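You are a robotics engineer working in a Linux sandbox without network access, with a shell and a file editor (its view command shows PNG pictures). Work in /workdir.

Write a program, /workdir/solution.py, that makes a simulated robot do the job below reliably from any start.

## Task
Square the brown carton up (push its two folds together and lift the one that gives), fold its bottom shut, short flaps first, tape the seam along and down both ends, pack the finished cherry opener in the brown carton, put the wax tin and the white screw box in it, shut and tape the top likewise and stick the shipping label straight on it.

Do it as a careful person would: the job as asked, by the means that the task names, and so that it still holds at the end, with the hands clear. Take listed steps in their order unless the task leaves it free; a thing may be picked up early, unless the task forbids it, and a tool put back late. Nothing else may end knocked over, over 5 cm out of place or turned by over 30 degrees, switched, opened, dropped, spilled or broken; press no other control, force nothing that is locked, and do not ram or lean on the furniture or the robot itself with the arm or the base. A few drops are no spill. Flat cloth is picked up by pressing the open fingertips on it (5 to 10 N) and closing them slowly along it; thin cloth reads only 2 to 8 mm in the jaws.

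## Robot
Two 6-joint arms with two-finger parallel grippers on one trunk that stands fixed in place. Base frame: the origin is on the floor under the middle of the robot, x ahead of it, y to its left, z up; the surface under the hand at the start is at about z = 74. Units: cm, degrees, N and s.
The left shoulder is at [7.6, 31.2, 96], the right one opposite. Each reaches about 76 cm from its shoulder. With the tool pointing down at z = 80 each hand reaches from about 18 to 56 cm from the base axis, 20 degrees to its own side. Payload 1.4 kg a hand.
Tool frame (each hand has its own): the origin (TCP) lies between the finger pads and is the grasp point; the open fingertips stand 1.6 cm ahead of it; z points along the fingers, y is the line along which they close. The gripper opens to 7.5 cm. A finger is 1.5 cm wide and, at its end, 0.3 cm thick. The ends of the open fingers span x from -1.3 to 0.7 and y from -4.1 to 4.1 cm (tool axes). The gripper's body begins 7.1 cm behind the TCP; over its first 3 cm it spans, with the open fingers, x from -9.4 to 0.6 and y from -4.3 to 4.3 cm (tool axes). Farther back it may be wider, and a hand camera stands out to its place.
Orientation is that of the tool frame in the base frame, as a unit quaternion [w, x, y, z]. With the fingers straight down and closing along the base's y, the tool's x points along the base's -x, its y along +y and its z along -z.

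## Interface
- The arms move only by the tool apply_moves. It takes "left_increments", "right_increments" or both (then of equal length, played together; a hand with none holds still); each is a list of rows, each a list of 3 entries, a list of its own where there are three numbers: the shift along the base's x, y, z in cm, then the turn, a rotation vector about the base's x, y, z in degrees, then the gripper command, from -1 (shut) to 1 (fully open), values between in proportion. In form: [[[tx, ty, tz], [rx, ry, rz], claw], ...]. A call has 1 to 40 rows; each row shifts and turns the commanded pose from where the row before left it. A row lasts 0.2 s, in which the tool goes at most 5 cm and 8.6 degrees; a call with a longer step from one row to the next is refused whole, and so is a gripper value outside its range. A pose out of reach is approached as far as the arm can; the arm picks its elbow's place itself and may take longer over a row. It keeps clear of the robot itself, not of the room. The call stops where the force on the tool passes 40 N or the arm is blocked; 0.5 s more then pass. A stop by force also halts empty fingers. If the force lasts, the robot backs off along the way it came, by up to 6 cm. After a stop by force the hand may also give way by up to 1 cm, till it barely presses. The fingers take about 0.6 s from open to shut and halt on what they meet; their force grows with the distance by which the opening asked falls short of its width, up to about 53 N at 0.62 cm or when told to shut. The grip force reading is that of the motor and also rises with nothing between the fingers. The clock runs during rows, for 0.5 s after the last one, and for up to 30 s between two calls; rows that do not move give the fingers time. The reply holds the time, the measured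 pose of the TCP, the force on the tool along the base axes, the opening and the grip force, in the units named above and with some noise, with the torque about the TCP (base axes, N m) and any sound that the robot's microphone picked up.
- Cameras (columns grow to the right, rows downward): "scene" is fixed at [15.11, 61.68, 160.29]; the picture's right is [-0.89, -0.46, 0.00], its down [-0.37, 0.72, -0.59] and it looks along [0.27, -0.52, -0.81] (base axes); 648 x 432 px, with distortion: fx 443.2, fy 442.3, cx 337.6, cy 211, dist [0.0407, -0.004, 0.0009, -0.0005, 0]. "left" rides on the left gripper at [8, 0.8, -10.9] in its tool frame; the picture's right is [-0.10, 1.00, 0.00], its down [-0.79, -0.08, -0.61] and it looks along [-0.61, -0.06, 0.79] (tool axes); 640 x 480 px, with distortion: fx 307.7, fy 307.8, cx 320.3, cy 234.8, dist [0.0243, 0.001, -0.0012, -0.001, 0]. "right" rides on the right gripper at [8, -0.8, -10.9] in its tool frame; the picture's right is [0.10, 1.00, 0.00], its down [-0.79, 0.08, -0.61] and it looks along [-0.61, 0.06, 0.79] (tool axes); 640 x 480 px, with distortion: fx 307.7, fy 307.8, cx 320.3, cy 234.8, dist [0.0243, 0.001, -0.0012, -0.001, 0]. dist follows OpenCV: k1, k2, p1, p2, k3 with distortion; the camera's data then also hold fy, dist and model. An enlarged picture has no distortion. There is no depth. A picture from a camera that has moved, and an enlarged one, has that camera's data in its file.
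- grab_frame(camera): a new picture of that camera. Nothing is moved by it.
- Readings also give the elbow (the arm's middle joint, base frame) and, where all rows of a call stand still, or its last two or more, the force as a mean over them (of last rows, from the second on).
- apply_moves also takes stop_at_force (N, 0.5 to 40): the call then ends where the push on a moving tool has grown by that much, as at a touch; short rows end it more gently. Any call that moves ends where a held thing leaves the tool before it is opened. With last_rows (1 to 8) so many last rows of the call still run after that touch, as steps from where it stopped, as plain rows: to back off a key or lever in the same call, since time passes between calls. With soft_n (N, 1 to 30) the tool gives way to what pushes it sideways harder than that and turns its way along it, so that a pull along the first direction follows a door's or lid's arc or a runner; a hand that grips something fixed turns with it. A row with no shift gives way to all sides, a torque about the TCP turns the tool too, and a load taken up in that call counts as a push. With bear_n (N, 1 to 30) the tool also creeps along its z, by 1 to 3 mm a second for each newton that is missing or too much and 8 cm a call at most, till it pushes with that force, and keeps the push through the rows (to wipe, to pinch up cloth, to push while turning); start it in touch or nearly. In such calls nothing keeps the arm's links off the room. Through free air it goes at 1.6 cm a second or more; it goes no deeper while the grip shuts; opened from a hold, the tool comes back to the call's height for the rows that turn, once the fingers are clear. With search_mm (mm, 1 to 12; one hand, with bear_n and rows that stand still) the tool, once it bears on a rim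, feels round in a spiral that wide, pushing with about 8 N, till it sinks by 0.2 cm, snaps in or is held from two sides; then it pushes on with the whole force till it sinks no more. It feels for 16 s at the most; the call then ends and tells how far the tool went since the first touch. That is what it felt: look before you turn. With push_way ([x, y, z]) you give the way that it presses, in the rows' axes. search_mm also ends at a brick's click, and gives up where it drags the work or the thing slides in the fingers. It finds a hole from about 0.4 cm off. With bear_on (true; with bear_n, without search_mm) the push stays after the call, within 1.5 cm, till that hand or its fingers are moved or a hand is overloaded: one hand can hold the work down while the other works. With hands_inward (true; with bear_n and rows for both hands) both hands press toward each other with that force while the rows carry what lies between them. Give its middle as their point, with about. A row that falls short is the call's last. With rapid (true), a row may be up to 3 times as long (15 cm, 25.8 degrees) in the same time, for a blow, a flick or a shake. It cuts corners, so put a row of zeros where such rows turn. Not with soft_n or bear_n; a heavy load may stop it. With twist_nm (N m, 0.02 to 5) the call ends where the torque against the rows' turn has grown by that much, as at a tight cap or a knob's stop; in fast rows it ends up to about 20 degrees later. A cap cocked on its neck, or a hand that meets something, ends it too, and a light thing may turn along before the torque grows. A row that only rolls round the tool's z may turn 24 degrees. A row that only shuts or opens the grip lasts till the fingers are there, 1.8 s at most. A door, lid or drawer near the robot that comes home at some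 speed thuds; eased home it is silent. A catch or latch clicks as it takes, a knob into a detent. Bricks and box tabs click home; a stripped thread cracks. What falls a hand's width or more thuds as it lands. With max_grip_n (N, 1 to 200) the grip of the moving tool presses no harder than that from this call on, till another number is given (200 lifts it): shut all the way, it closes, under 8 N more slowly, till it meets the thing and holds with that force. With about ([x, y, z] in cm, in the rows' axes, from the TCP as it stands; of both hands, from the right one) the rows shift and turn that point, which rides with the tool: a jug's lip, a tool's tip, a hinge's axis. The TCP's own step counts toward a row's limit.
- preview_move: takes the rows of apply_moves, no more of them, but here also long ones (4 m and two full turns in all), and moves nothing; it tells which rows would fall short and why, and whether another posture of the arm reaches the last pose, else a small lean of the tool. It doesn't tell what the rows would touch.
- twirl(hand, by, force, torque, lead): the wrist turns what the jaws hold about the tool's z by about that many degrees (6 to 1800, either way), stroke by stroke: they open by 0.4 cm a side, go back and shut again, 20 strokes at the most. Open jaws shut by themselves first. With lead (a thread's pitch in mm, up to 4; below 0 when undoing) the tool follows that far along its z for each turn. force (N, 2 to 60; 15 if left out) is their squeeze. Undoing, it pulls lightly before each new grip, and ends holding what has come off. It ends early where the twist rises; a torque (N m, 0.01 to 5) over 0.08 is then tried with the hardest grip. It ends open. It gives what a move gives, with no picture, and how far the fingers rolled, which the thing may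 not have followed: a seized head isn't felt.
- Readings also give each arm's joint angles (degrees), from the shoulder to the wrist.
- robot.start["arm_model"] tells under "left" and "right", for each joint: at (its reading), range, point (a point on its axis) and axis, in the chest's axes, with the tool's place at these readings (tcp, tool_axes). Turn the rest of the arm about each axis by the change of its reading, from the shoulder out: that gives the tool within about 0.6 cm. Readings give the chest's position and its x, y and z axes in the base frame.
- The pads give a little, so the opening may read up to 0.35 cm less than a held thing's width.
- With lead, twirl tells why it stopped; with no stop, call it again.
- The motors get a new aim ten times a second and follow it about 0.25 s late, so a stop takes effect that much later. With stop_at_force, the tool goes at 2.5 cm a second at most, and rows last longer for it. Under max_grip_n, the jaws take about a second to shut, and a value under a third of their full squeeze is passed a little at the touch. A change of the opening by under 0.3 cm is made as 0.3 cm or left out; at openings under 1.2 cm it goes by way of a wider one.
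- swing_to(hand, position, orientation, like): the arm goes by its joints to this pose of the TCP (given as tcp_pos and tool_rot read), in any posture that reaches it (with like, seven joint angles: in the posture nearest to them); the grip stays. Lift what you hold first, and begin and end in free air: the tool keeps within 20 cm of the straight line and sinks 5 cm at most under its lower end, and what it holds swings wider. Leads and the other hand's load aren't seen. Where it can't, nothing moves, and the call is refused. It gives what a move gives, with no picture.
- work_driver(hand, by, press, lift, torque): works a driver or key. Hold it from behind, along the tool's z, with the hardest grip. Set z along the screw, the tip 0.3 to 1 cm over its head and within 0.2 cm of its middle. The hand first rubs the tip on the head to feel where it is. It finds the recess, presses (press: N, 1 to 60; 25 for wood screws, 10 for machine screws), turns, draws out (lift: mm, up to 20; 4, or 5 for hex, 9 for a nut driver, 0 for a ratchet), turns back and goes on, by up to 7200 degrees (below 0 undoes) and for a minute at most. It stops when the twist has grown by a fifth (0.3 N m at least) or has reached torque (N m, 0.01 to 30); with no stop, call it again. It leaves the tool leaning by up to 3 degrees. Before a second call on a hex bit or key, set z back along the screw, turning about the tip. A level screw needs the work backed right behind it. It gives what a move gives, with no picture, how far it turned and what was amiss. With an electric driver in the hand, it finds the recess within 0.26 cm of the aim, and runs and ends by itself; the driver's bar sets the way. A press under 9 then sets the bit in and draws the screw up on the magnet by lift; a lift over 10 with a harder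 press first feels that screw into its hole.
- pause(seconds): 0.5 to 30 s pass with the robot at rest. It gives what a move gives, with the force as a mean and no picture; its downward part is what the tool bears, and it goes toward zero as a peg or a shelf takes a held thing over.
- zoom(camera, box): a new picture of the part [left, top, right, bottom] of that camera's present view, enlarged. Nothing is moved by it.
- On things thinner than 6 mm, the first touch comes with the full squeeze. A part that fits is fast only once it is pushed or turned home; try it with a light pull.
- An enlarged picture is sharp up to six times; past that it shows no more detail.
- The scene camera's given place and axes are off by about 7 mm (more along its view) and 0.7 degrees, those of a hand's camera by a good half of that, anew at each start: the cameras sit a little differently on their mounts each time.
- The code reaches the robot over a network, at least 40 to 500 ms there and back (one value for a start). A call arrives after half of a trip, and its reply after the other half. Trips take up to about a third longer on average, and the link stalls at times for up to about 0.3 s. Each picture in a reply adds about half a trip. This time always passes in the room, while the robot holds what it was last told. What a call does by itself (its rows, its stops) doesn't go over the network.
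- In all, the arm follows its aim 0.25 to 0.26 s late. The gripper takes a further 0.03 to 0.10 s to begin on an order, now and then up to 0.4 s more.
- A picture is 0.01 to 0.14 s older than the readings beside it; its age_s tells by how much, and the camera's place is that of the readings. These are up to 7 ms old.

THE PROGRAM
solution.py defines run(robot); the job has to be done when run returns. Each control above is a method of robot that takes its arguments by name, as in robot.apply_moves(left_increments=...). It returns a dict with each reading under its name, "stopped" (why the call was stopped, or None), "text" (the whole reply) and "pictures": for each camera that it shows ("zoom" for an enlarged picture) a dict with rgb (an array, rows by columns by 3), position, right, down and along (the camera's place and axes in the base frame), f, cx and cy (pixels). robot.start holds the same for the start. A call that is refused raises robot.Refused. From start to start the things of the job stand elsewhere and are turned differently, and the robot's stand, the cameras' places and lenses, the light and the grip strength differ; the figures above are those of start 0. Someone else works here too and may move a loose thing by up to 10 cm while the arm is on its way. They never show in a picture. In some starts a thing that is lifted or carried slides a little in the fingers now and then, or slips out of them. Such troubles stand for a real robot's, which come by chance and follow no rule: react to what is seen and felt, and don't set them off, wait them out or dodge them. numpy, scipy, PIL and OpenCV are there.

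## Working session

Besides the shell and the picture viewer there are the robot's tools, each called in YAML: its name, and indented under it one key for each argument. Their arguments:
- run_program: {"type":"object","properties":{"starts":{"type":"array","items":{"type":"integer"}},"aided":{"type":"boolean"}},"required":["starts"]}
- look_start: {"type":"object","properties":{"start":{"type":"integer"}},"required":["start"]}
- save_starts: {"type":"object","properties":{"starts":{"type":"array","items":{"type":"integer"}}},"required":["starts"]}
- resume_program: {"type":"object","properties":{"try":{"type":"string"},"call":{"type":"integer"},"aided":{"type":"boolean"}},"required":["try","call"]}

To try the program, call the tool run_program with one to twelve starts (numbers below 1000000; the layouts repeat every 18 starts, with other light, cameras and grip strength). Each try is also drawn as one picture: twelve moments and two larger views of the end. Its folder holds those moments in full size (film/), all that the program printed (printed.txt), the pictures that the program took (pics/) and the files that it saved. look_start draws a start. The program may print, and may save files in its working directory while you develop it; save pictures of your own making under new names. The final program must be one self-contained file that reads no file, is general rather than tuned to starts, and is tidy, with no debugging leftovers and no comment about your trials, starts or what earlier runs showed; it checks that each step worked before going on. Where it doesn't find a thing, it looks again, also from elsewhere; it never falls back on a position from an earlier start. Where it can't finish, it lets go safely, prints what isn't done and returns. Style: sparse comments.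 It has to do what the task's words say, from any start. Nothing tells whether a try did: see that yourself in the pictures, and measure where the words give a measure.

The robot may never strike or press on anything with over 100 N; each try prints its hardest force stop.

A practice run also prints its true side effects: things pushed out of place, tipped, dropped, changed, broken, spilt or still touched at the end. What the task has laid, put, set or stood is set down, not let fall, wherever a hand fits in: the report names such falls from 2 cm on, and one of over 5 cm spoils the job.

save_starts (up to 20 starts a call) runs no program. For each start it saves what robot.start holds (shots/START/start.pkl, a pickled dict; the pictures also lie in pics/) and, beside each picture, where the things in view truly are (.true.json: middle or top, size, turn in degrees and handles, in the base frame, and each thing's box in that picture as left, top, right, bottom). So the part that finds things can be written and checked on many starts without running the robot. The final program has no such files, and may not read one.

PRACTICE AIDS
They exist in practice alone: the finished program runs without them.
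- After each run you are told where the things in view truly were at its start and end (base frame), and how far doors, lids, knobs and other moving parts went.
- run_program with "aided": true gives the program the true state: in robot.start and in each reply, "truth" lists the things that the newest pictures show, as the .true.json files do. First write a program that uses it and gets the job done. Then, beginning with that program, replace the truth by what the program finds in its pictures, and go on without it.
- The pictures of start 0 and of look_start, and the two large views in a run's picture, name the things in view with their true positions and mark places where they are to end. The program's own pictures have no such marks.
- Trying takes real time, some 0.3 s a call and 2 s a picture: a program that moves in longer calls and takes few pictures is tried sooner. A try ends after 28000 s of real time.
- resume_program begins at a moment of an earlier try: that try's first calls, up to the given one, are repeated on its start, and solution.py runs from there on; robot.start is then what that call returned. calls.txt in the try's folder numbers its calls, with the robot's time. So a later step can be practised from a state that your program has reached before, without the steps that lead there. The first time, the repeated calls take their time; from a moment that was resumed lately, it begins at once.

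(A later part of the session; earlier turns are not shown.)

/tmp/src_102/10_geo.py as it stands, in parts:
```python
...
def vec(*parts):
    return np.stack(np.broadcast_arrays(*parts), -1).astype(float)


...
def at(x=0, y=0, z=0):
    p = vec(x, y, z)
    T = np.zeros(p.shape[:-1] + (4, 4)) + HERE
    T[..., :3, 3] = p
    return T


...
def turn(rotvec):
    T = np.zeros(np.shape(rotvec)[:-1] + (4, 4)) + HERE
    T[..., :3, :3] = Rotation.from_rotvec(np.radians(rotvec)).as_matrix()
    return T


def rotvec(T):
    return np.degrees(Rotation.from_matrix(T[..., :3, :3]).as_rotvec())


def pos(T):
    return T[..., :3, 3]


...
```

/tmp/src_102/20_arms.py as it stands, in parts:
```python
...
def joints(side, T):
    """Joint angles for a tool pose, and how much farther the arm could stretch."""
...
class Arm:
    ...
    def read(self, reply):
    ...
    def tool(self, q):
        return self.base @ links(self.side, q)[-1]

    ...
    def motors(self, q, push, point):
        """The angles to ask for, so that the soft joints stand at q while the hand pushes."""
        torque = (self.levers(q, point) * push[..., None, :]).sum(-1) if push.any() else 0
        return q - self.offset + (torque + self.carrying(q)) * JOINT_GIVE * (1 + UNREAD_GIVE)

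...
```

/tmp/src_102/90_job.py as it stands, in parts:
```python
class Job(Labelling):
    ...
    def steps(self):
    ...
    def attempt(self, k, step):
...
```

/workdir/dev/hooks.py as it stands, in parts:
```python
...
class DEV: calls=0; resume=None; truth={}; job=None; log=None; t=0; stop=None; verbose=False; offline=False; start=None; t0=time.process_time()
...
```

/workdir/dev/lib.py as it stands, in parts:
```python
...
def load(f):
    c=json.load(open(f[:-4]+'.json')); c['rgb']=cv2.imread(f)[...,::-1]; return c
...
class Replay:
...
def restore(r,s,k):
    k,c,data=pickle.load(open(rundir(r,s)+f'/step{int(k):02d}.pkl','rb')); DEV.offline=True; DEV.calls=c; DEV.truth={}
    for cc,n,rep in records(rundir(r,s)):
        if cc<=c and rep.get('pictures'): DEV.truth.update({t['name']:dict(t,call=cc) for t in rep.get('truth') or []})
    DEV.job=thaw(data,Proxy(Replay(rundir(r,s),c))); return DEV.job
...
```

run_program:
  starts: [185,186,190,197,181,188]

```text
start 185: the program ran to its end; ended at 1821 s after 725 calls; force stops 0; side effects: none; picture: runs/102_start185/film.png
truly, at the start (base frame, cm): brown carton middle [47.1, 11.8, 74.2], turned -93.0 degrees; finished cherry opener middle [43.7, 41.6, 76.0], turned -179.0 degrees; brown carton inside top [41.6, 12.0, 82.6], turned -93.0 degrees; wax tin middle [68.8, 29.9, 75.1], turned 39.0 degrees; white screw box middle [76.6, 39.2, 75.0], turned -104.0 degrees; shipping label middle [76.1, -29.7, 81.5], turned -125.0 degrees; brown carton left bottom flap middle [37.5, 19.0, 74.9], turned to 0.0 degrees (shut 90.0, open 0.0); brown carton back bottom flap middle [36.0, -4.2, 75.1], turned to 0.0 degrees (shut 90.0, open 0.0); brown carton front bottom flap middle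 [36.8, 12.3, 74.2], turned to 0.0 degrees (shut 90.0, open 0.0); brown carton left wall middle [47.4, 18.5, 74.9], turned to 2.0 degrees (shut 90.0, open 0.0); brown carton back wall middle [46.3, -4.7, 75.1], turned to 178.0 degrees (shut 90.0, open 0.0); brown carton left top flap middle [57.3, 18.0, 74.9], turned to 0.0 degrees (shut 90.0, open 0.0); brown carton front top flap middle [57.3, 11.3, 74.2], turned to 0.0 degrees (shut 90.0, open 0.0); brown carton back top flap middle [56.5, -5.2, 75.1], turned to 0.0 degrees (shut 90.0, open 0.0); blue tape gun middle [45.4, -32.6, 76.9], turned 10.0 degrees
truly, at the end (base frame, cm): brown carton middle [51.5, 2.5, 80.2], turned -90.0 degrees; shipping label middle [47.6, 2.0, 86.5], turned 0.0 degrees; brown carton right top flap middle [43.1, -8.6, 85.4], turned to 96.6 degrees (shut 90.0, open 0.0); brown carton left top flap middle [43.1, 13.5, 85.4], turned to 97.4 degrees (shut 90.0, open 0.0); brown carton right wall middle [43.1, -12.7, 80.2], turned to 89.6 degrees (shut 90.0, open 0.0); brown carton left wall middle [43.1, 17.6, 80.2], turned to 89.6 degrees (shut 90.0, open 0.0); blue tape gun middle [45.6, -32.9, 76.9], turned 10.0 degrees; brown carton back top flap middle [38.9, 2.4, 86.3], turned to 90.3 degrees (shut 90.0, open 0.0)
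truly, parts that move: brown carton left bottom flap turns from 90 (shut) to 0 (open) degrees: 0 at the start, 0 to 163.6 on the way, 89.7 at the end; brown carton back bottom flap turns from 90 (shut) to 0 (open) degrees: 0 at the start, 0 to 90.7 on the way, 90 at the end; brown carton front bottom flap turns from 90 (shut) to 0 (open) degrees: 0 at the start, 0 to 90.8 on the way, 90 at the end; brown carton left wall turns from 90 (shut) to 0 (open) degrees: 2 at the start, 2 to 135 on the way, 89.6 at the end; brown carton back wall turns from 90 (shut) to 0 (open) degrees: 178 at the start, 45 to 178 on the way, 90.4 at the end; brown carton left top flap turns from 90 (shut) to 0 (open) degrees: 0 at the start, 0 to 161.2 on the way, 97.4 at the end; brown carton front top flap turns from 90 (shut) to 0 (open) degrees: 0 at the start, -1.2 to 90.7 on the way, 90.6 at the end; brown carton back top flap turns from 90 (shut) to 0 (open) degrees: 0 at the start, 0 to 90.7 on the way, 90.3 at the end

start 186: the program ran to its end; ended at 784 s after 345 calls; force stops 0; side effects: none; picture: runs/102_start186/film.png
truly, at the start (base frame, cm): brown carton middle [40.5, 1.7, 74.2], turned -81.0 degrees; finished cherry opener middle [37.4, 37.4, 76.0], turned 177.0 degrees; brown carton inside top [35.1, 0.9, 82.6], turned -81.0 degrees; wax tin middle [57.4, 32.2, 75.1], turned -9.0 degrees; white screw box middle [70.4, 26.8, 75.0], turned -30.0 degrees; shipping label middle [63.6, -37.0, 81.5], turned -98.0 degrees; brown carton left wall middle [39.5, 8.4, 74.9], turned to 2.0 degrees (shut 90.0, open 0.0); brown carton left bottom flap middle [29.7, 6.9, 74.9], turned to 0.0 degrees (shut 90.0, open 0.0); brown carton back bottom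 flap middle [32.8, -16.1, 75.1], turned to 0.0 degrees (shut 90.0, open 0.0); brown carton front bottom flap middle [30.3, 0.2, 74.2], turned to 0.0 degrees (shut 90.0, open 0.0); brown carton left top flap middle [49.2, 9.8, 74.9], turned to 0.0 degrees (shut 90.0, open 0.0); brown carton back wall middle [42.9, -14.6, 75.1], turned to 178.0 degrees (shut 90.0, open 0.0); brown carton front top flap middle [50.6, 3.2, 74.2], turned to 0.0 degrees (shut 90.0, open 0.0); brown carton back top flap middle [53.1, -13.1, 75.1], turned to 0.0 degrees (shut 90.0, open 0.0); blue tape gun middle [40.4, -37.6, 76.9], turned 10.0 degrees; leaflet middle [69.1, -3.5, 87.3], turned -83.0 degrees
truly, at the end (base frame, cm): brown carton middle [30.6, 2.2, 88.4], turned -89.0 degrees; finished cherry opener middle [37.4, 37.4, 76.0], turned 177.0 degrees; brown carton inside top [39.0, 2.3, 93.9], turned -89.0 degrees; wax tin middle [57.4, 32.2, 75.1], turned -9.0 degrees; white screw box middle [70.4, 26.8, 75.0], turned -30.0 degrees; brown carton left bottom flap middle [38.8, 13.3, 93.6], turned to 96.1 degrees (shut 90.0, open 0.0); brown carton left wall middle [38.8, 17.4, 88.4], turned to 89.3 degrees (shut 90.0, open 0.0); brown carton front bottom flap middle [34.8, 2.3, 94.4], turned to 90.6 degrees (shut 90.0, open 0.0); brown carton back bottom flap middle [43.2, 2.2, 94.4], turned to 90.7 degrees (shut 90.0, open 0.0); blue tape gun middle [40.7, -37.9, 76.9], turned 9.0 degrees; brown carton left top flap middle [38.8, 17.3, 78.5], turned to 1.2 degrees (shut 90.0, open 0.0); brown carton back wall middle [47.4, 2.3, 88.4], turned to 90.7 degrees (shut 90.0, open 0.0); wax rag middle [53.5, 64.3, 90.1], its own corners [[42.7, 74.8, 90.1], [42.8, 54.1, 90.1],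 [63.7, 54.1, 90.1], [63.6, 74.9, 90.1]], 100% lying open
truly, parts that move: brown carton left wall turns from 90 (shut) to 0 (open) degrees: 2 at the start, 2 to 134 on the way, 89.3 at the end; brown carton left bottom flap turns from 90 (shut) to 0 (open) degrees: 0 at the start, 0 to 159.6 on the way, 96.1 at the end; brown carton back bottom flap turns from 90 (shut) to 0 (open) degrees: 0 at the start, 0 to 90.7 on the way, 90.7 at the end; brown carton front bottom flap turns from 90 (shut) to 0 (open) degrees: 0 at the start, 0 to 90.6 on the way, 90.6 at the end; brown carton left top flap turns from 90 (shut) to 0 (open) degrees: 0 at the start, 0 to 3 on the way, 1.2 at the end; brown carton back wall turns from 90 (shut) to 0 (open) degrees: 178 at the start, 46 to 178 on the way, 90.7 at the end; brown carton front top flap turns from 90 (shut) to 0 (open) degrees: 0 at the start, -2.3 to 3.2 on the way, -1 at the end; brown carton back top flap turns from 90 (shut) to 0 (open) degrees: 0 at the start, -0.6 to 6.3 on the way, 1.4 at the end

start 190: the program ran to its end; ended at 1613 s after 768 calls; force stops 0; side effects: none; picture: runs/102_start190/film.png
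truly, at the start (base frame, cm): brown carton middle [35.7, -8.3, 74.2], turned -96.0 degrees; finished cherry opener middle [31.1, 21.9, 76.0], turned -179.0 degrees; brown carton inside top [30.3, -7.8, 82.6], turned -96.0 degrees; wax tin middle [50.5, 25.0, 75.1], turned 150.0 degrees; white screw box middle [62.9, 28.1, 75.0], turned 23.0 degrees; shipping label middle [65.0, -45.5, 81.5], turned -81.0 degrees; brown carton front bottom flap middle [25.5, -7.3, 74.2], turned to 0.0 degrees (shut 90.0, open 0.0); brown carton left wall middle [36.3, -1.6, 74.9], turned to 2.0 degrees (shut 90.0, open 0.0); brown carton left bottom flap middle [26.5, -0.6, 74.9], turned to 0.0 degrees (shut 90.0, open 0.0); brown carton back wall middle [34.1, -24.7, 75.1], turned to 178.0 degrees (shut 90.0, open 0.0); brown carton back bottom flap middle [23.9, -23.7, 75.1], turned to 0.0 degrees (shut 90.0, open 0.0); brown carton front top flap middle [45.9, -9.3, 74.2], turned to 0.0 degrees (shut 90.0, open 0.0); brown carton left top flap middle [46.2, -2.6, 74.9], turned to 0.0 degrees (shut 90.0, open 0.0); brown carton back top flap middle [44.3, -25.7, 75.1], turned to 0.0 degrees (shut 90.0, open 0.0); leaflet middle [64.5, -11.6, 87.3], turned -97.0 degrees; blue tape gun middle [35.4, -47.6, 76.9], turned 10.0 degrees
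truly, at the end (base frame, cm): brown carton middle [50.2, 1.4, 80.2], turned -89.0 degrees; shipping label middle [46.3, 1.2, 86.5], turned 1.0 degrees; wax rag middle [48.5, 54.3, 90.1], its own corners [[37.7, 64.8, 90.1], [37.8, 44.1, 90.1], [58.7, 44.1, 90.1], [58.6, 64.9, 90.1]], 100% lying open; brown carton left top flap middle [41.7, 12.0, 85.5], turned to 95.2 degrees (shut 90.0, open 0.0); brown carton right top flap middle [41.8, -10.1, 85.5], turned to 96.2 degrees (shut 90.0, open 0.0); brown carton left wall middle [41.5, 16.1, 80.2], turned to 87.7 degrees (shut 90.0, open 0.0); brown carton right wall middle [42.0, -14.2, 80.2], turned to 87.7 degrees (shut 90.0, open 0.0); glue bottle middle [71.8, 47.0, 98.7], turned -90.0 degrees; blue tape gun middle [36.6, -46.7, 76.9], turned 9.0 degrees; brown carton back top flap middle [37.5, 0.5, 86.3], turned to 90.0 degrees (shut 90.0, open 0.0)
truly, parts that move: brown carton front bottom flap turns from 90 (shut) to 0 (open) degrees: 0 at the start, 0 to 90.4 on the way, 90 at the end; brown carton left wall turns from 90 (shut) to 0 (open) degrees: 2 at the start, 2 to 133.8 on the way, 87.7 at the end; brown carton left bottom flap turns from 90 (shut) to 0 (open) degrees: 0 at the start, -1 to 159.1 on the way, 89.7 at the end; brown carton back wall turns from 90 (shut) to 0 (open) degrees: 178 at the start, 46.2 to 178 on the way, 92.3 at the end; brown carton back bottom flap turns from 90 (shut) to 0 (open) degrees: 0 at the start, 0 to 90.5 on the way, 90 at the end; brown carton front top flap turns from 90 (shut) to 0 (open) degrees: 0 at the start, -2.3 to 90.4 on the way, 90.3 at the end; brown carton left top flap turns from 90 (shut) to 0 (open) degrees: 0 at the start, 0 to 158.5 on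 the way, 95.2 at the end; brown carton back top flap turns from 90 (shut) to 0 (open) degrees: 0 at the start, -0.1 to 90.3 on the way, 90 at the end

start 197: the program ran to its end; ended at 1555 s after 692 calls; force stops 0; side effects: none; picture: runs/102_start197/film.png
truly, at the start (base frame, cm): brown carton middle [39.5, 2.2, 74.2], turned -90.0 degrees; finished cherry opener middle [39.0, 29.0, 76.0], turned 180.0 degrees; brown carton inside top [34.0, 2.2, 82.6], turned -90.0 degrees; wax tin middle [58.8, 35.8, 75.1], turned -170.0 degrees; white screw box middle [69.3, 25.4, 75.0], turned 140.0 degrees; shipping label middle [64.5, -39.0, 81.5], turned -90.0 degrees; brown carton back bottom flap middle [29.2, -14.2, 75.1], turned to 0.0 degrees (shut 90.0, open 0.0); brown carton front bottom flap middle [29.2, 2.2, 74.2], turned to 0.0 degrees (shut 90.0, open 0.0); brown carton left bottom flap middle [29.6, 9.0, 74.9], turned to 0.0 degrees (shut 90.0, open 0.0); brown carton back wall middle [39.5, -14.2, 75.1], turned to 178.0 degrees (shut 90.0, open 0.0); brown carton left wall middle [39.5, 9.0, 74.9], turned to 2.0 degrees (shut 90.0, open 0.0); brown carton back top flap middle [49.8, -14.2, 75.1], turned to 0.0 degrees (shut 90.0, open 0.0); brown carton front top flap middle [49.8, 2.2, 74.2], turned to 0.0 degrees (shut 90.0, open 0.0); wax rag middle [53.5, 59.3, 90.1], its own corners [[42.7, 69.8, 90.1], [42.8, 49.1, 90.1], [63.7, 49.1, 90.1], [63.6, 69.9, 90.1]], 100% lying open; brown carton left top flap middle [49.4, 9.0, 74.9], turned to 0.0 degrees (shut 90.0, open 0.0); blue tape gun middle [40.4, -42.6, 76.9], turned 10.0 degrees
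truly, at the end (base frame, cm): brown carton middle [49.3, 4.6, 80.2], turned -91.0 degrees; shipping label middle [45.0, 4.3, 86.5], turned -1.0 degrees; brown carton left top flap middle [41.2, 15.4, 85.7], turned to 93.6 degrees (shut 90.0, open 0.0); brown carton right top flap middle [40.6, -6.6, 85.4], turned to 97.6 degrees (shut 90.0, open 0.0); brown carton left wall middle [41.1, 19.6, 80.2], turned to 87.7 degrees (shut 90.0, open 0.0); wax rag middle [53.5, 59.3, 90.1], its own corners [[42.7, 69.8, 90.1], [42.8, 49.1, 90.1], [63.7, 49.1, 90.1], [63.6, 69.9, 90.1]], 100% lying open; brown carton right wall middle [40.7, -10.8, 80.2], turned to 87.7 degrees (shut 90.0, open 0.0); blue tape gun middle [40.4, -42.2, 76.9], turned 9.0 degrees; brown carton back top flap middle [36.6, 4.2, 86.3], turned to 90.0 degrees (shut 90.0, open 0.0); brown carton front top flap middle [45.1, 4.7, 86.3], turned to 90.3 degrees (shut 90.0, open 0.0)
truly, parts that move: brown carton back bottom flap turns from 90 (shut) to 0 (open) degrees: 0 at the start, 0 to 90.5 on the way, 90 at the end; brown carton front bottom flap turns from 90 (shut) to 0 (open) degrees: 0 at the start, 0 to 90.4 on the way, 90 at the end; brown carton left bottom flap turns from 90 (shut) to 0 (open) degrees: 0 at the start, 0 to 160.6 on the way, 89.7 at the end; brown carton back wall turns from 90 (shut) to 0 (open) degrees: 178 at the start, 45.2 to 178 on the way, 92.3 at the end; brown carton left wall turns from 90 (shut) to 0 (open) degrees: 2 at the start, 2 to 134.8 on the way, 87.7 at the end; brown carton back top flap turns from 90 (shut) to 0 (open) degrees: 0 at the start, -0.3 to 90.5 on the way, 90 at the end; brown carton front top flap turns from 90 (shut) to 0 (open) degrees: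 0 at the start, -1.5 to 90.4 on the way, 90.3 at the end; brown carton left top flap turns from 90 (shut) to 0 (open) degrees: 0 at the start, 0 to 155.8 on the way, 93.6 at the end

start 181: the program ran to its end; ended at 1255 s after 624 calls; force stops 0; side effects: none; picture: runs/102_start181/film.png
truly, at the start (base frame, cm): brown carton middle [29.4, 4.8, 74.2], turned -83.0 degrees; finished cherry opener middle [27.2, 32.7, 76.0], turned -180.0 degrees; brown carton inside top [24.0, 4.1, 82.6], turned -83.0 degrees; wax tin middle [47.8, 42.0, 75.1], turned -175.0 degrees; white screw box middle [49.1, 34.0, 75.0], turned 23.0 degrees; shipping label middle [54.3, -34.8, 81.5], turned -85.0 degrees; brown carton back wall middle [31.4, -11.6, 75.1], turned to 178.0 degrees (shut 90.0, open 0.0); brown carton front bottom flap middle [19.2, 3.6, 74.2], turned to 0.0 degrees (shut 90.0, open 0.0); brown carton back bottom flap middle [21.2, -12.8, 75.1], turned to 0.0 degrees (shut 90.0, open 0.0); brown carton left wall middle [28.6, 11.5, 74.9], turned to 2.0 degrees (shut 90.0, open 0.0); brown carton front top flap middle [39.6, 6.0, 74.2], turned to 0.0 degrees (shut 90.0, open 0.0); brown carton back top flap middle [41.5, -10.4, 75.1], turned to 0.0 degrees (shut 90.0, open 0.0); brown carton left bottom flap middle [18.8, 10.3, 74.9], turned to 0.0 degrees (shut 90.0, open 0.0); brown carton left top flap middle [38.4, 12.7, 74.9], turned to 0.0 degrees (shut 90.0, open 0.0); leaflet middle [56.4, 8.3, 87.3], turned -89.0 degrees; blue tape gun middle [30.4, -37.6, 76.9], turned 10.0 degrees
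truly, at the end (base frame, cm): brown carton middle [44.2, 0.5, 80.2], turned -90.0 degrees; finished cherry opener middle [36.3, -0.4, 76.8], turned 90.0 degrees; wax tin middle [36.4, -1.6, 77.7], turned 105.0 degrees; white screw box middle [36.5, -1.9, 79.8], turned -91.0 degrees; shipping label middle [54.3, -34.8, 81.5], turned -85.0 degrees; brown carton right top flap middle [35.7, -10.6, 85.6], turned to 94.8 degrees (shut 90.0, open 0.0); brown carton left top flap middle [35.8, 11.4, 85.5], turned to 95.6 degrees (shut 90.0, open 0.0); brown carton right wall middle [35.7, -14.8, 80.2], turned to 89.4 degrees (shut 90.0, open 0.0); blue tape gun middle [32.7, -37.4, 76.9], turned 21.0 degrees; wax rag middle [43.5, 64.3, 90.1], its own corners [[32.7, 74.8, 90.1], [32.8, 54.1, 90.1], [53.7, 54.1, 90.1], [53.6, 74.9, 90.1]], 100% lying open; brown carton back top flap middle [27.4, 0.4, 90.5], turned to 1.0 degrees (shut 90.0, open 0.0); brown carton left wall middle [35.8, 15.6, 80.2], turned to 89.4 degrees (shut 90.0, open 0.0); brown carton front top flap middle [40.9, 0.5, 88.8], turned to 53.4 degrees (shut 90.0, open 0.0); label feeder middle [56.9, -34.5, 77.7], turned -85.0 degrees
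truly, parts that move: brown carton back wall turns from 90 (shut) to 0 (open) degrees: 178 at the start, 47 to 178 on the way, 90.6 at the end; brown carton front bottom flap turns from 90 (shut) to 0 (open) degrees: 0 at the start, 0 to 90.7 on the way, 90.1 at the end; brown carton back bottom flap turns from 90 (shut) to 0 (open) degrees: 0 at the start, 0 to 90.7 on the way, 90 at the end; brown carton left wall turns from 90 (shut) to 0 (open) degrees: 2 at the start, 2 to 133 on the way, 89.4 at the end; brown carton front top flap turns from 90 (shut) to 0 (open) degrees: 0 at the start, -2.8 to 90.6 on the way, 53.4 at the end; brown carton back top flap turns from 90 (shut) to 0 (open) degrees: 0 at the start, -0.3 to 5.6 on the way, 1 at the end; brown carton left bottom flap turns from 90 (shut) to 0 (open) degrees: 0 at the start, 0 to 161.5 on the way, 89.8 at the end; brown carton left top flap turns from 90 (shut) to 0 (open) degrees: 0 at the start, 0 to 158.9 on the way, 95.6 at the end

start 188: the program ran to its end; ended at 2187 s after 1080 calls; force stops 3, the hardest at 40 N; side effects: none; picture: runs/102_start188/film.png
truly, at the start (base frame, cm): brown carton middle [31.0, 2.0, 74.2], turned -86.0 degrees; finished cherry opener middle [29.5, 33.7, 76.0], turned 179.0 degrees; brown carton inside top [25.6, 1.6, 82.6], turned -86.0 degrees; wax tin middle [57.7, 39.3, 75.1], turned -120.0 degrees; white screw box middle [52.1, 27.1, 75.0], turned 43.0 degrees; shipping label middle [61.6, -34.7, 81.5], turned -93.0 degrees; brown carton front bottom flap middle [20.8, 1.2, 74.2], turned to 0.0 degrees (shut 90.0, open 0.0); brown carton back wall middle [32.3, -14.4, 75.1], turned to 178.0 degrees (shut 90.0, open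 0.0); brown carton back bottom flap middle [22.1, -15.2, 75.1], turned to 0.0 degrees (shut 90.0, open 0.0); brown carton left wall middle [30.5, 8.8, 74.9], turned to 2.0 degrees (shut 90.0, open 0.0); brown carton left bottom flap middle [20.7, 8.0, 74.9], turned to 0.0 degrees (shut 90.0, open 0.0); brown carton front top flap middle [41.2, 2.8, 74.2], turned to 0.0 degrees (shut 90.0, open 0.0); brown carton back top flap middle [42.5, -13.6, 75.1], turned to 0.0 degrees (shut 90.0, open 0.0); brown carton left top flap middle [40.3, 9.5, 74.9], turned to 0.0 degrees (shut 90.0, open 0.0); leaflet middle [58.8, -2.3, 87.3], turned -85.0 degrees; blue tape gun middle [30.4, -37.6, 76.9], turned 10.0 degrees
truly, at the end (base frame, cm): brown carton middle [46.0, 6.7, 80.2], turned -87.0 degrees; shipping label middle [61.6, -34.7, 81.5], turned -93.0 degrees; brown carton left top flap middle [37.0, 17.0, 85.5], turned to 95.7 degrees (shut 90.0, open 0.0); brown carton left wall middle [36.6, 21.1, 80.2], turned to 88.2 degrees (shut 90.0, open 0.0); brown carton right top flap middle [38.1, -5.0, 85.5], turned to 95.4 degrees (shut 90.0, open 0.0); wax rag middle [43.5, 64.3, 90.1], its own corners [[32.7, 74.8, 90.1], [32.8, 54.1, 90.1], [53.7, 54.1, 90.1], [53.6, 74.9, 90.1]], 100% lying open; blue tape gun middle [35.1, -39.3, 76.9], turned 10.0 degrees; brown carton right wall middle [38.5, -9.2, 80.2], turned to 88.2 degrees (shut 90.0, open 0.0); brown carton front top flap middle [41.8, 6.5, 86.3], turned to 90.4 degrees (shut 90.0, open 0.0); brown carton back top flap middle [33.3, 5.5, 86.3], turned to 90.2 degrees (shut 90.0, open 0.0); glue bottle middle [66.8, 57.0, 98.7], turned -90.0 degrees
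truly, parts that move: brown carton front bottom flap turns from 90 (shut) to 0 (open) degrees: 0 at the start, 0 to 90.5 on the way, 90 at the end; brown carton back wall turns from 90 (shut) to 0 (open) degrees: 178 at the start, 48 to 178 on the way, 91.8 at the end; brown carton back bottom flap turns from 90 (shut) to 0 (open) degrees: 0 at the start, 0 to 90.5 on the way, 90 at the end; brown carton left wall turns from 90 (shut) to 0 (open) degrees: 2 at the start, 2 to 132 on the way, 88.2 at the end; brown carton left bottom flap turns from 90 (shut) to 0 (open) degrees: 0 at the start, 0 to 161.4 on the way, 89.7 at the end; brown carton front top flap turns from 90 (shut) to 0 (open) degrees: 0 at the start, -1.7 to 90.5 on the way, 90.4 at the end; brown carton back top flap turns from 90 (shut) to 0 (open) degrees: 0 at the start, -0.2 to 90.4 on the way, 90.2 at the end; brown carton left top flap turns from 90 (shut) to 0 (open) degrees: 0 at the start, 0 to 159 on the way, 95.7 at the end
```

```bash
cd /workdir && dev/dg 102
```

```text
--- 102_start181
5 #291 !! the right hand meets something settle<put<bring_gun<tape_seam
5 #296 !! the right hand meets something settle<put<bring_gun<tape_seam
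7 #382 stopped in row 10 (left hand): the held thing left the tool; the comma send<move<shift<pick
7 #382 !! move<shift<pick<take_up<pack
11 #568 !! the right hand has no room to work choose<prop_poses<crease<fold_long_flaps
11 #575 !! the right hand has no room to work choose<prop_poses<crease<fold_long_flaps
11 #582 !! the right hand has no room to work choose<prop_poses<crease<fold_long_flaps
11 #589 !! the right hand has no room to work choose<prop_poses<crease<fold_long_flaps
11 #596 !! the right hand has no room to work choose<prop_poses<crease<fold_long_flaps
11 #603 !! the right hand has no room to work choose<prop_poses<crease<fold_long_flaps
11 #610 !! the right hand has no room to work choose<prop_poses<crease<fold_long_flaps
11 #617 !! the right hand has no room to work choose<prop_poses<crease<fold_long_flaps
--- 102_start185
13 #721 label True m0.86
13 == end #721 t1812 cpu57
--- 102_start186
5 #237 stopped in row 10 (right hand): the arm was blocked; the commanded pos send<move<lay_strip<<lambda>
5 #237 !! move<lay_strip<tape_seam
5 #242 stopped in row 9 (right hand): the arm was blocked; the commanded pose send<travel<lay_strip<<lambda>
5 #242 !! travel<lay_strip<tape_seam
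5 #257 stopped in row 10 (right hand): the arm was blocked; the commanded pos send<move<lay_strip<<lambda>
5 #257 !! move<lay_strip<tape_seam
5 #262 stopped in row 14 (right hand): the arm was blocked; the commanded pos send<travel<lay_strip<<lambda>
5 #262 !! travel<lay_strip<tape_seam
5 #277 stopped in row 10 (right hand): the arm was blocked; the commanded pos send<move<lay_strip<<lambda>
5 #277 !! move<lay_strip<tape_seam
5 #282 stopped in row 10 (right hand): the arm was blocked; the commanded pos send<travel<lay_strip<<lambda>
5 #282 !! travel<lay_strip<tape_seam
5 #297 stopped in row 10 (right hand): the arm was blocked; the commanded pos send<move<lay_strip<<lambda>
5 #297 !! move<lay_strip<tape_seam
5 #298 stopped in row 5 (right hand): the arm was blocked; the commanded pose send<move<back_off<<lambda>
5 #313 stopped in row 10 (right hand): the arm was blocked; the commanded pos send<move<lay_strip<<lambda>
5 #313 !! move<lay_strip<tape_seam
5 #314 stopped in row 5 (right hand): the arm was blocked; the commanded pose send<move<back_off<<lambda>
--- 102_start188
5 #289 stopped in row 2 (right hand): the force on the tool passed its limit send<move<grip<let_go
5 #289 !! move<grip<let_go<put<bring_gun<tape_seam
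5 #342 stopped in row 2 (right hand): the force on the tool passed its limit send<move<grip<let_go
5 #342 !! move<grip<let_go<put<bring_gun<tape_seam
5 #404 !! the tape gun is not back in its place tape_seam
12 #802 !! the right hand cannot reach its way move<hand_over<bring_gun<tape_seam
12 #836 !! the tape gun is not back in its place tape_seam
12 #882 stopped in row 2 (right hand): the force on the tool passed its limit send<move<grip<let_go
12 #882 !! move<grip<let_go<put<bring_gun<tape_seam
12 #918 !! the right hand cannot reach its way move<hand_over<bring_gun<tape_seam
12 #952 !! the tape gun is not back in its place tape_seam
12 #1009 !! the tape gun is not back in its place tape_seam
12 #1042 !! the right hand cannot reach its way move<hand_over<bring_gun<tape_seam
12 #1073 !! the tape gun is not back in its place tape_seam
--- 102_start190
5 #177 stopped in row 5 (right hand): the held thing left the tool; the comma send<travel<hand_over<bring_gun
5 #177 !! travel<hand_over<bring_gun<tape_seam
5 #242 stopped in row 16 (left hand): the arm was blocked; the commanded pose send<travel<hand_over<bring_gun
5 #242 !! travel<hand_over<bring_gun<tape_seam
5 #294 stopped in row 17 (left hand): the arm was blocked; the commanded pose send<travel<hand_over<bring_gun
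5 #294 !! travel<hand_over<bring_gun<tape_seam
5 #295 stopped in row 5 (left hand): the arm was blocked; the commanded pose send<move<back_off<<lambda>
5 #298 stopped in row 8 (left hand): the arm was blocked; the commanded pose send<travel<hand_over<bring_gun
5 #298 !! travel<hand_over<bring_gun<tape_seam
5 #299 stopped in row 5 (left hand): the arm was blocked; the commanded pose send<move<back_off<<lambda>
5 #302 stopped in row 11 (left hand): the arm was blocked; the commanded pose send<travel<hand_over<bring_gun
5 #302 !! travel<hand_over<bring_gun<tape_seam
5 #303 stopped in row 5 (left hand): the arm was blocked; the commanded pose send<move<back_off<<lambda>
12 #677 stopped in row 16 (left hand): the arm was blocked; the commanded pose send<travel<hand_over<bring_gun
12 #677 !! travel<hand_over<bring_gun<tape_seam
12 #678 stopped in row 5 (left hand): the arm was blocked; the commanded pose send<move<back_off<<lambda>
12 #682 stopped in row 9 (left hand): the arm was blocked; the commanded pose send<travel<hand_over<bring_gun
12 #682 !! travel<hand_over<bring_gun<tape_seam
12 #683 stopped in row 5 (left hand): the arm was blocked; the commanded pose send<move<back_off<<lambda>
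12 #686 stopped in row 11 (left hand): the arm was blocked; the commanded pose send<travel<hand_over<bring_gun
12 #686 !! travel<hand_over<bring_gun<tape_seam
12 #687 stopped in row 5 (left hand): the arm was blocked; the commanded pose send<move<back_off<<lambda>
12 #690 stopped in row 8 (left hand): the arm was blocked; the commanded pose send<travel<hand_over<bring_gun
12 #690 !! travel<hand_over<bring_gun<tape_seam
12 #691 stopped in row 5 (left hand): the arm was blocked; the commanded pose send<move<back_off<<lambda>
12 #694 stopped in row 11 (left hand): the arm was blocked; the commanded pose send<travel<hand_over<bring_gun
12 #694 !! travel<hand_over<bring_gun<tape_seam
12 #695 stopped in row 5 (left hand): the arm was blocked; the commanded pose send<move<back_off<<lambda>
13 #764 label True m1.00
13 == end #764 t1606 cpu80
--- 102_start197
12 #573 strip left R.RRRRR..R...RR
13 #688 label True m0.85
13 == end #688 t1548 cpu61
```

```bash
cd /workdir && cat dev/blk3.py; cat dev/tx.py; cat dev/lib.py | head -80; sed -n '225,262p' runs/102_start186/calls.txt | cut -c1-220
```

```text
exec(open('/workdir/dev/lib.py').read())
np.set_printoptions(precision=1)
r,s,k=map(int,sys.argv[1:4]); j=restore(r,s,k); pr=say; say=lambda *a: None
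pr('offsets',[(a.offset,pos(a.base)) for a in j.arms],pos(j.G),yaw(j.G))
old=Replay.apply_moves; first=[1]
def am(self,**kw):
    rep=old(self,**kw)
    for a in j.arms:
        rows=kw.get(a.name+'_increments')
        if rows and a.load and a.load.weight>2:
            C=rep['sent'][j.arms.index(a)]; q=joints(a.side,C)[0]; D=a.tool(2*q+a.offset-a.motors(q+a.offset,a.push,a.point)); T=inv(j.G)@D
            st=re.findall(r'row (\d+)',rep['stopped'] or '')
            pr(DEV.calls+1,sys._getframe(4).f_code.co_name[:8],'rows',len(rows),*(['STOP',st[0]] if st else []),'up',rows[-3][0][2],'cmd-true',pos(C-T),norm(pos(C-T)),'ang',norm(rotvec(C@inv(T))),'F',norm(rep[a.name+'_force']))
            if st and first and len(sys.argv)>4: first.clear(); print(rep['text'][:600])
    return rep
Replay.apply_moves=am
try: j.attempt(k,j.steps()[k][1])
except (SystemExit,Trouble): pass
"""tx.py run start from to: replies"""
exec(open('/workdir/dev/lib.py').read())
np.set_printoptions(precision=1)
r,s,a,b=sys.argv[1:5]
for c,n,rep in records(rundir(r,s)):
    if int(a)<=c<=int(b) and n!='grab_frame':
        print(c,n[:5],f"t{rep['t']:.0f}",*[f"{h[0]} {np.array(rep[h+'_tcp_pos'])} q {ints(rep[h+'_joint angles'])} lag {ints(joints(k,S)[0]-joints(k,at(*rep[h+'_tcp_pos'])@turn(np.degrees(Rotation.from_quat(np.roll(rep[h+'_tool_rot'],-1)).as_rotvec())))[0])} F {ints(rep[h+'_force'])} o{rep[h+'_opening']} g{rep[h+'_grip_force']:.0f} |" for h,k,S in zip(('left','right'),(1,-1),rep.get('sent',[HERE]*2)) if len(sys.argv)<6 or h[0]==sys.argv[5]],rep['stopped'] or '',rep.get('heard',''))
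import glob,pickle,json,sys,time,os
for _f in sorted(glob.glob(os.environ.get('SRC','/workdir/src')+'/[0-9]*.py')): exec(compile(open(_f).read(),_f,'exec'))
time.sleep=lambda t: None
np.set_printoptions(precision=2,suppress=True,linewidth=200)
def load(f):
    c=json.load(open(f[:-4]+'.json')); c['rgb']=cv2.imread(f)[...,::-1]; return c
def draw(v,solids,im=None,col=(255,0,255)):
    im=v.rgb.copy() if im is None else im
    cs,_=cv2.findContours(v.paint(solids).astype(np.uint8),cv2.RETR_LIST,cv2.CHAIN_APPROX_NONE); cv2.drawContours(im,cs,-1,col,1); return im
def mont(ims,cols=3,w=640,f='/workdir/dev/m.png',h=None):
    ims=[cv2.resize(i,(w,h or w*3//4),interpolation=cv2.INTER_AREA) for i in ims]
    while len(ims)%cols: ims.append(ims[0]*0)
    cv2.imwrite(f,np.vstack([np.hstack(ims[i:i+cols]) for i in range(0,len(ims),cols)])[...,::-1])
def layout(k):
    T={}
    for s in (k,k+18):
        for f in glob.glob(f'/workdir/shots/{s}/pics/*.true.json'):
            for t in json.load(open(f))['things']: T.setdefault(t['name'],t)
    if os.path.exists(f'/workdir/dev/truth{k}.json'):
        for n,t in json.load(open(f'/workdir/dev/truth{k}.json')).items(): T.setdefault(n,t)
    return T
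def hooks():
    for f in ('hooks.py','probes.py'):
        if os.path.exists('/workdir/dev/'+f): exec(compile(open('/workdir/dev/'+f).read(),f,'exec'),globals())
def records(d):
    R=[]; f=open(d+'/rec.pkl','rb')
    while True:
        try: c,n,r=pickle.load(f)
        except Exception: break
        if n=='sent': R[-1][2]['sent']=r
        else: R.append((c,n,r))
    files=sorted(glob.glob(d+'/pics/*.png'),key=lambda f:int(os.path.basename(f).split('_')[0])); P=[p for c,n,r in R[1:] for p in r['pictures'].values()]
    for p,f in zip(P,files[len(files)-len(P):]): p['file']=f
    return R
class Replay:
    Refused=KeyError
    def __init__(s,d,call=0): R=records(d); s.start=R[0][2]; s.R=[r for r in R[1:] if r[0]>call]; s.last=s.start
    def apply_moves(s,**k):
        if not s.R: raise SystemExit
        if s.R[0][1] in('apply_moves','pause','swing_to'): s.last=s.R.pop(0)[2]; return s.last
        return dict(s.last,stopped=None)
    pause=swing_to=apply_moves
    def grab_frame(s,camera,**k):
        while s.R and s.R[0][1] in('apply_moves','pause','swing_to'): DEV.job.take(dict(s.apply_moves(),stopped=None))
        if not s.R: raise SystemExit
        c,n,r=s.R.pop(0); DEV.calls=c-1
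        return dict(r,pictures={n:dict(p,rgb=cv2.imread(p['file'])[...,::-1]) for n,p in r['pictures'].items()})
def rundir(r,s): return f'/workdir/runs/{int(r):03d}_start{s}'
def restore(r,s,k):
    k,c,data=pickle.load(open(rundir(r,s)+f'/step{int(k):02d}.pkl','rb')); DEV.offline=True; DEV.calls=c; DEV.truth={}
    for cc,n,rep in records(rundir(r,s)):
        if cc<=c and rep.get('pictures'): DEV.truth.update({t['name']:dict(t,call=cc) for t in rep.get('truth') or []})
    DEV.job=thaw(data,Proxy(Replay(rundir(r,s),c))); return DEV.job
hooks()
def crop(v,solids,pad=1.25,out=400,over=None):
    uv=v.project(corners(solids)); c=(uv.min(0)+uv.max(0))/2; k=min(8,out/((uv.max(0)-uv.min(0))*(1,4/3)).max()/pad)
    import copy; w=copy.copy(v); o=vec(out/2,out*3/8)-c*k
    w.rgb=cv2.warpAffine(v.rgb,np.array([[k,0,o[0]],[0,k,o[1]]]),(out,out*3//4)); w.f=v.f*k; w.mid=v.mid*k+o; w.rim=w.rgb[...,0]>0; im=None
    for s,col in zip([solids] if over is None else over,[(255,0,255),(0,255,0),(255,0,0),(0,255,255)]*9): im=draw(w,s,im,col)
    return w.rgb if im is None else im
def visible(v,solids): return (sample(v.hidden,v.project(corners(solids)),1.)==0).mean()
def cal(s): return thaw(open(f'/tmp/cal{s}.pkl','rb').read(),None)
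STARTS=(0,1,2,3,4,5,7,10,11,13,15,16)
def gather(r,s,k,upto=9999):
    """replay a step and keep every view, with copies of the job's state at that time"""
    import copy
    global say
    j=restore(r,s,k); V={}; old=Job.snap; keep=say; say=lambda *a: None
    def snap(s,a):
        v=old(s,a); V[DEV.calls]=v; v.place=dict(s.place); v.state=None if s.state is None else s.state.copy(); v.turns=s.turns; v.loads=[(a.pose,a.load) for a in s.arms]; v.truth=dict(DEV.truth)
        if DEV.calls>=upto: raise SystemExit
        return v
    Job.snap=snap
    try: j.work(k)
    except SystemExit: pass
    Job.snap=old; say=keep; return j,V
def rectify(v,T,xs,ys,k=20,step=2):
    X,Y=np.meshgrid(np.arange(*xs,1/k),np.arange(ys[1],ys[0],-1/k)); im=sample(v.rgb,v.project(apply(T,vec(X,Y,0)))).astype(np.uint8).copy()
    for x in range(xs[0],xs[1],step):
        for y in range(ys[0],ys[1],step): cv2.circle(im,((x-xs[0])*k,(ys[1]-y)*k),2 if x%10==0 and y%10==0 else 1,(255,255,0) if x*y==0 else (255,0,0),-1)
225 551.5 s apply_moves
226 556.0 s apply_moves
227 559.4 s apply_moves
228 559.8 s grab_frame
229 561.5 s apply_moves
230 562.0 s grab_frame
231 564.3 s apply_moves
232 564.8 s grab_frame
233 566.8 s apply_moves
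234 567.3 s grab_frame
235 570.0 s apply_moves
236 573.7 s apply_moves
237 576.9 s apply_moves
238 578.6 s apply_moves
239 580.4 s apply_moves
240 581.4 s swing_to
241 582.3 s swing_to
242 585.4 s apply_moves
243 587.2 s apply_moves
244 588.1 s swing_to
245 589.1 s swing_to
246 591.0 s apply_moves
247 594.0 s apply_moves
248 594.5 s grab_frame
249 596.1 s apply_moves
250 596.5 s grab_frame
251 599.1 s apply_moves
252 599.5 s grab_frame
253 601.5 s apply_moves
254 602.0 s grab_frame
255 605.0 s apply_moves
256 608.8 s apply_moves
257 612.0 s apply_moves
258 613.7 s apply_moves
259 615.5 s apply_moves
260 616.4 s swing_to
261 617.4 s swing_to
262 621.5 s apply_moves
```

```bash
cd /workdir && cat > dev/blk4.py <<'E'
exec(open('/workdir/dev/lib.py').read())
np.set_printoptions(precision=1)
r,s,k=map(int,sys.argv[1:4]); a0,b0=map(int,sys.argv[4:6]); j=restore(r,s,k); pr=say; say=lambda *a: None
pr('offsets',[(a.offset,pos(a.base)) for a in j.arms])
old=Replay.apply_moves
def am(self,**kw):
    rep=old(self,**kw)
    for a in j.arms:
        rows=kw.get(a.name+'_increments')
        if rows and a.load and a.load.weight>2 and a0<=DEV.calls+1<=b0:
            C=rep['sent'][j.arms.index(a)]; q=joints(a.side,C)[0]; D=a.tool(2*q+a.offset-a.motors(q+a.offset,a.push,a.point))
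            M=at(*rep[a.name+'_tcp_pos'])@turn(np.degrees(Rotation.from_quat(np.roll(rep[a.name+'_tool_rot'],-1)).as_rotvec()))
            st=re.findall(r'row (\d+)',rep['stopped'] or '')
            pr(DEV.calls+1,a.name[0],sys._getframe(3).f_code.co_name[:6],sys._getframe(4).f_code.co_name[:8],'rows',len(rows),*(['STOP',st[0]] if st else []),'last',rows[-1][0][2],'cmd-true',pos(C-D),norm(pos(C-D)),'ang',round(norm(rotvec(C@inv(D)))),'cmd-read',pos(C-M),round(norm(rotvec(C@inv(M)))),'F',vec(*rep[a.name+'_force']))
    if DEV.calls>b0: raise SystemExit
    return rep
Replay.apply_moves=am
try: j.attempt(k,j.steps()[k][1])
except (SystemExit,Trouble): pass
E
dev/py dev/blk4.py 102 186 5 165 262 2>&1 | cut -c1-190; dev/py dev/blk4.py 102 190 12 668 700 2>&1 | cut -c1-190
```

```text
offsets [(array([-1.3, -0.1, 0.3, -0.1, -0.6, 2.2]), array([-0.2, 0.3, -0.1])), (array([-1.4, 0.4, -0.2, 5.1, 1.3, -1.7]), array([0.2, -0.3, -0.5]))]
173 r move shift rows 11 last 0.0 cmd-true [3.3 -0.1 1.1] 3.47 ang 8 cmd-read [1.4 -0.2 1. ] 3 F [-0.9 -0.7 -5.6]
174 r travel hand_ove rows 37 last 1.3 cmd-true [-1.2 0.1 4.8] 4.91 ang 13 cmd-read [-0.5 -0.6 3.2] 9 F [-1.3 -1.8 -7.1]
182 l move hand_ove rows 7 last 0.0 cmd-true [0.9 0.1 2.7] 2.8 ang 5 cmd-read [0. 0.1 1.6] 3 F [-0.3 -0.9 -1.3]
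183 l move hand_ove rows 7 last 0.0 cmd-true [0.8 0.1 2.6] 2.78 ang 4 cmd-read [0.1 0.3 2.6] 5 F [1. 0.2 -3.8]
186 l travel lay_stri rows 21 last 1.3 cmd-true [-0.2 0.4 4.7] 4.71 ang 10 cmd-read [-0.5 0.2 3.9] 7 F [-0.4 0.2 -5. ]
198 l move lay_stri rows 10 last 1.3 cmd-true [0.2 0.4 4.7] 4.72 ang 10 cmd-read [-0.2 0.1 4. ] 7 F [-0.1 1.5 -7.1]
199 l move settle rows 5 last 1.3 cmd-true [0.2 0.4 4.7] 4.71 ang 10 cmd-read [-0.1 0.1 4.1] 7 F [-1.4 1.3 -8.2]
200 l move rips rows 13 last 1.3 cmd-true [0.6 -3. 6.2] 6.86 ang 22 cmd-read [-0.2 -0. 4. ] 7 F [-1.2 0.9 -6.3]
201 l move rips rows 16 last 1.3 cmd-true [0.6 -3. 6.2] 6.86 ang 22 cmd-read [-0.1 -0.1 4. ] 7 F [-0.1 -1. -7.2]
202 l move rips rows 19 last 1.3 cmd-true [0.5 -3. 6.1] 6.78 ang 22 cmd-read [-0.2 -0.1 3.9] 7 F [-0.8 0.5 -4.4]
203 l move rips rows 19 last 1.3 cmd-true [0.4 -2.9 6. ] 6.69 ang 22 cmd-read [-0.3 0.1 3.9] 7 F [-0.3 0. -4.8]
204 l move lay_stri rows 21 last 0.0 cmd-true [0.3 0.5 3.3] 3.34 ang 8 cmd-read [-0.3 0.4 3.2] 5 F [0.3 0.2 -5.2]
205 l move settle rows 5 last 0.0 cmd-true [0.2 0.5 3.3] 3.32 ang 8 cmd-read [-0.2 0.3 2.9] 5 F [-0.2 0.1 -5. ]
206 l move rips rows 12 last 0.0 cmd-true [0.6 0.3 -0.9] 1.12 ang 3 cmd-read [0. 0.1 2.2] 3 F [-0.3 -0.5 -3.8]
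207 l move rips rows 10 last 0.0 cmd-true [0.7 -0. -0.7] 0.93 ang 2 cmd-read [0.1 -0.8 3.1] 8 F [0.3 2. -4.9]
208 l move rips rows 10 last 0.0 cmd-true [0.7 -0. -0.6] 0.95 ang 2 cmd-read [0.1 -1.6 3.4] 12 F [-0.6 5. -5.8]
209 l move rips rows 26 last 0.0 cmd-true [0.7 0.2 -1.4] 1.6 ang 3 cmd-read [0. -0.7 -1.5] 3 F [0. 0.9 2.6]
210 l move rips rows 10 last 0.0 cmd-true [0.8 -0. -0.6] 1.0 ang 2 cmd-read [0.1 -0.6 -0.6] 1 F [-0.5 1.2 0.8]
212 l move rips rows 10 last 0.0 cmd-true [0.8 -0.1 -0.6] 1.04 ang 2 cmd-read [0.1 -0.6 -0.6] 1 F [-0.8 0.9 1.3]
213 l move rips rows 10 last 0.0 cmd-true [0.9 -0.1 -0.6] 1.09 ang 2 cmd-read [0. -0.7 -0.6] 1 F [0.1 2.7 1.9]
214 l move rips rows 11 last 0.0 cmd-true [0.9 -0.1 -0.6] 1.14 ang 2 cmd-read [0. -0.6 -0.7] 1 F [-0.1 1.5 1.9]
215 l move lay_stri rows 16 last 1.3 cmd-true [-0. 0.7 4.5] 4.56 ang 13 cmd-read [-0.6 0.3 3.7] 8 F [-0.7 0.5 -5.5]
216 l travel hand_ove rows 17 last 0.0 cmd-true [0.5 0.5 4.4] 4.47 ang 10 cmd-read [-0.4 0.2 3.7] 10 F [0.5 0.1 -2.4]
222 r move hand_ove rows 7 last 1.3 cmd-true [-0.7 0.9 5.3] 5.46 ang 13 cmd-read [0. -0.1 1.9] 4 F [0.2 -0.4 -2. ]
223 r move hand_ove rows 8 last 1.3 cmd-true [-0.8 0.8 5.5] 5.58 ang 13 cmd-read [-0.3 -0.2 3.6] 9 F [-1.3 -1.5 -7. ]
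226 r travel lay_stri rows 19 last 1.3 cmd-true [-0.7 0.8 6.5] 6.59 ang 15 cmd-read [-0.2 -0.3 3.7] 7 F [0.2 -1.4 -4.1]
237 r move lay_stri rows 10 STOP 10 last 1.3 cmd-true [-0.1 1.1 6.4] 6.54 ang 15 cmd-read [0.4 0. 6.9] 14 F [0.5 -0.6 0.3]
238 r move back_off rows 5 last 1.3 cmd-true [0.5 1.4 6.1] 6.27 ang 14 cmd-read [0.2 0. 3.4] 7 F [0.5 0.3 -0.6]
242 r travel lay_stri rows 9 STOP 9 last 1.3 cmd-true [-0.5 0.9 6.5] 6.59 ang 14 cmd-read [-0.1 -0.1 6.9] 14 F [0.2 0.1 -0.5]
243 r move back_off rows 5 last 1.3 cmd-true [0.1 1.1 6.2] 6.28 ang 14 cmd-read [-0.1 -0.1 3.4] 7 F [-1.1 -0.6 -0.5]
246 r travel lay_stri rows 6 last 1.3 cmd-true [-0.5 0.9 6.5] 6.59 ang 14 cmd-read [-0.4 -0.2 3.7] 7 F [-1.2 -0.4 -2.1]
257 r move lay_stri rows 10 STOP 10 last 1.3 cmd-true [-0.2 1.1 6.6] 6.69 ang 15 cmd-read [0.3 0.1 7.3] 15 F [0.2 -0.2 -0.1]
258 r move back_off rows 5 last 1.3 cmd-true [0.5 1.3 6.3] 6.41 ang 14 cmd-read [0.4 0.2 3.7] 7 F [1.4 0.4 -0.1]
262 r travel lay_stri rows 14 STOP 14 last 1.3 cmd-true [-0.5 0.9 6.7] 6.74 ang 15 cmd-read [-0.1 -0.2 7.1] 14 F [-1.1 0.2 0.9]
offsets [(array([1.4, 0.4, 0.8, 4.8, 1. , -0.9]), array([0.2, 0.3, -0.2])), (array([1.3, 0.8, 0.7, -1.1, 1.1, 2.6]), array([-0.2, -0.4, 0.5]))]
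673 l move hand_ove rows 7 last 1.3 cmd-true [-1.3 -0.2 6.1] 6.23 ang 16 cmd-read [-0.6 0.3 2.4] 6 F [-0.1 -0.4 -7. ]
674 l move hand_ove rows 7 last 1.3 cmd-true [-1.4 0. 6.2] 6.39 ang 16 cmd-read [-0.7 0.5 3.9] 9 F [0.5 0.4 -8.1]
677 l travel hand_ove rows 16 STOP 16 last 1.3 cmd-true [-1. 0.4 5.8] 5.87 ang 11 cmd-read [0.2 1.1 6.7] 13 F [0.7 0.5 0.5]
678 l move back_off rows 5 STOP 5 last 1.3 cmd-true [-0.9 -0.3 5.8] 5.93 ang 11 cmd-read [0.7 0.5 6.2] 12 F [0.4 1.5 0.2]
682 l travel hand_ove rows 9 STOP 9 last 1.3 cmd-true [-1.3 0.9 7.5] 7.61 ang 15 cmd-read [0.1 1.6 9.1] 19 F [0.4 0.4 0.4]
683 l move back_off rows 5 STOP 5 last 1.3 cmd-true [-1. -0.3 7.5] 7.54 ang 15 cmd-read [0.7 0.3 8.3] 18 F [-0.2 -0.4 0.4]
686 l travel hand_ove rows 11 STOP 11 last 1.3 cmd-true [-1. 0.6 5.5] 5.59 ang 10 cmd-read [0.4 1.3 6.2] 12 F [0.6 0. 0.3]
687 l move back_off rows 5 STOP 5 last 1.3 cmd-true [-0.9 0.1 5.6] 5.67 ang 11 cmd-read [0.6 0.8 5.9] 12 F [1.4 0. 0.2]
690 l travel hand_ove rows 8 STOP 8 last 1.3 cmd-true [-1. 0.9 5.9] 6.09 ang 12 cmd-read [0.4 1.7 6.9] 14 F [2.2 -0.5 -0.6]
691 l move back_off rows 5 STOP 5 last 1.3 cmd-true [-1. 0.2 6.1] 6.14 ang 12 cmd-read [0.7 1. 6.6] 13 F [-0.1 0.4 -0.5]
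694 l travel hand_ove rows 11 STOP 11 last 1.3 cmd-true [-1.4 0.8 7.5] 7.64 ang 15 cmd-read [0. 1.6 9.3] 20 F [1.2 0.7 -0.2]
695 l move back_off rows 5 STOP 5 last 1.3 cmd-true [-1.1 -0.3 7.6] 7.68 ang 15 cmd-read [0.5 0.3 8.7] 18 F [-0.5 0.2 -0.2]
698 l travel hand_ove rows 14 last 1.3 cmd-true [-1.2 1. 6.4] 6.59 ang 13 cmd-read [0.3 1.2 4. ] 8 F [1.3 0.3 -6.6]
```

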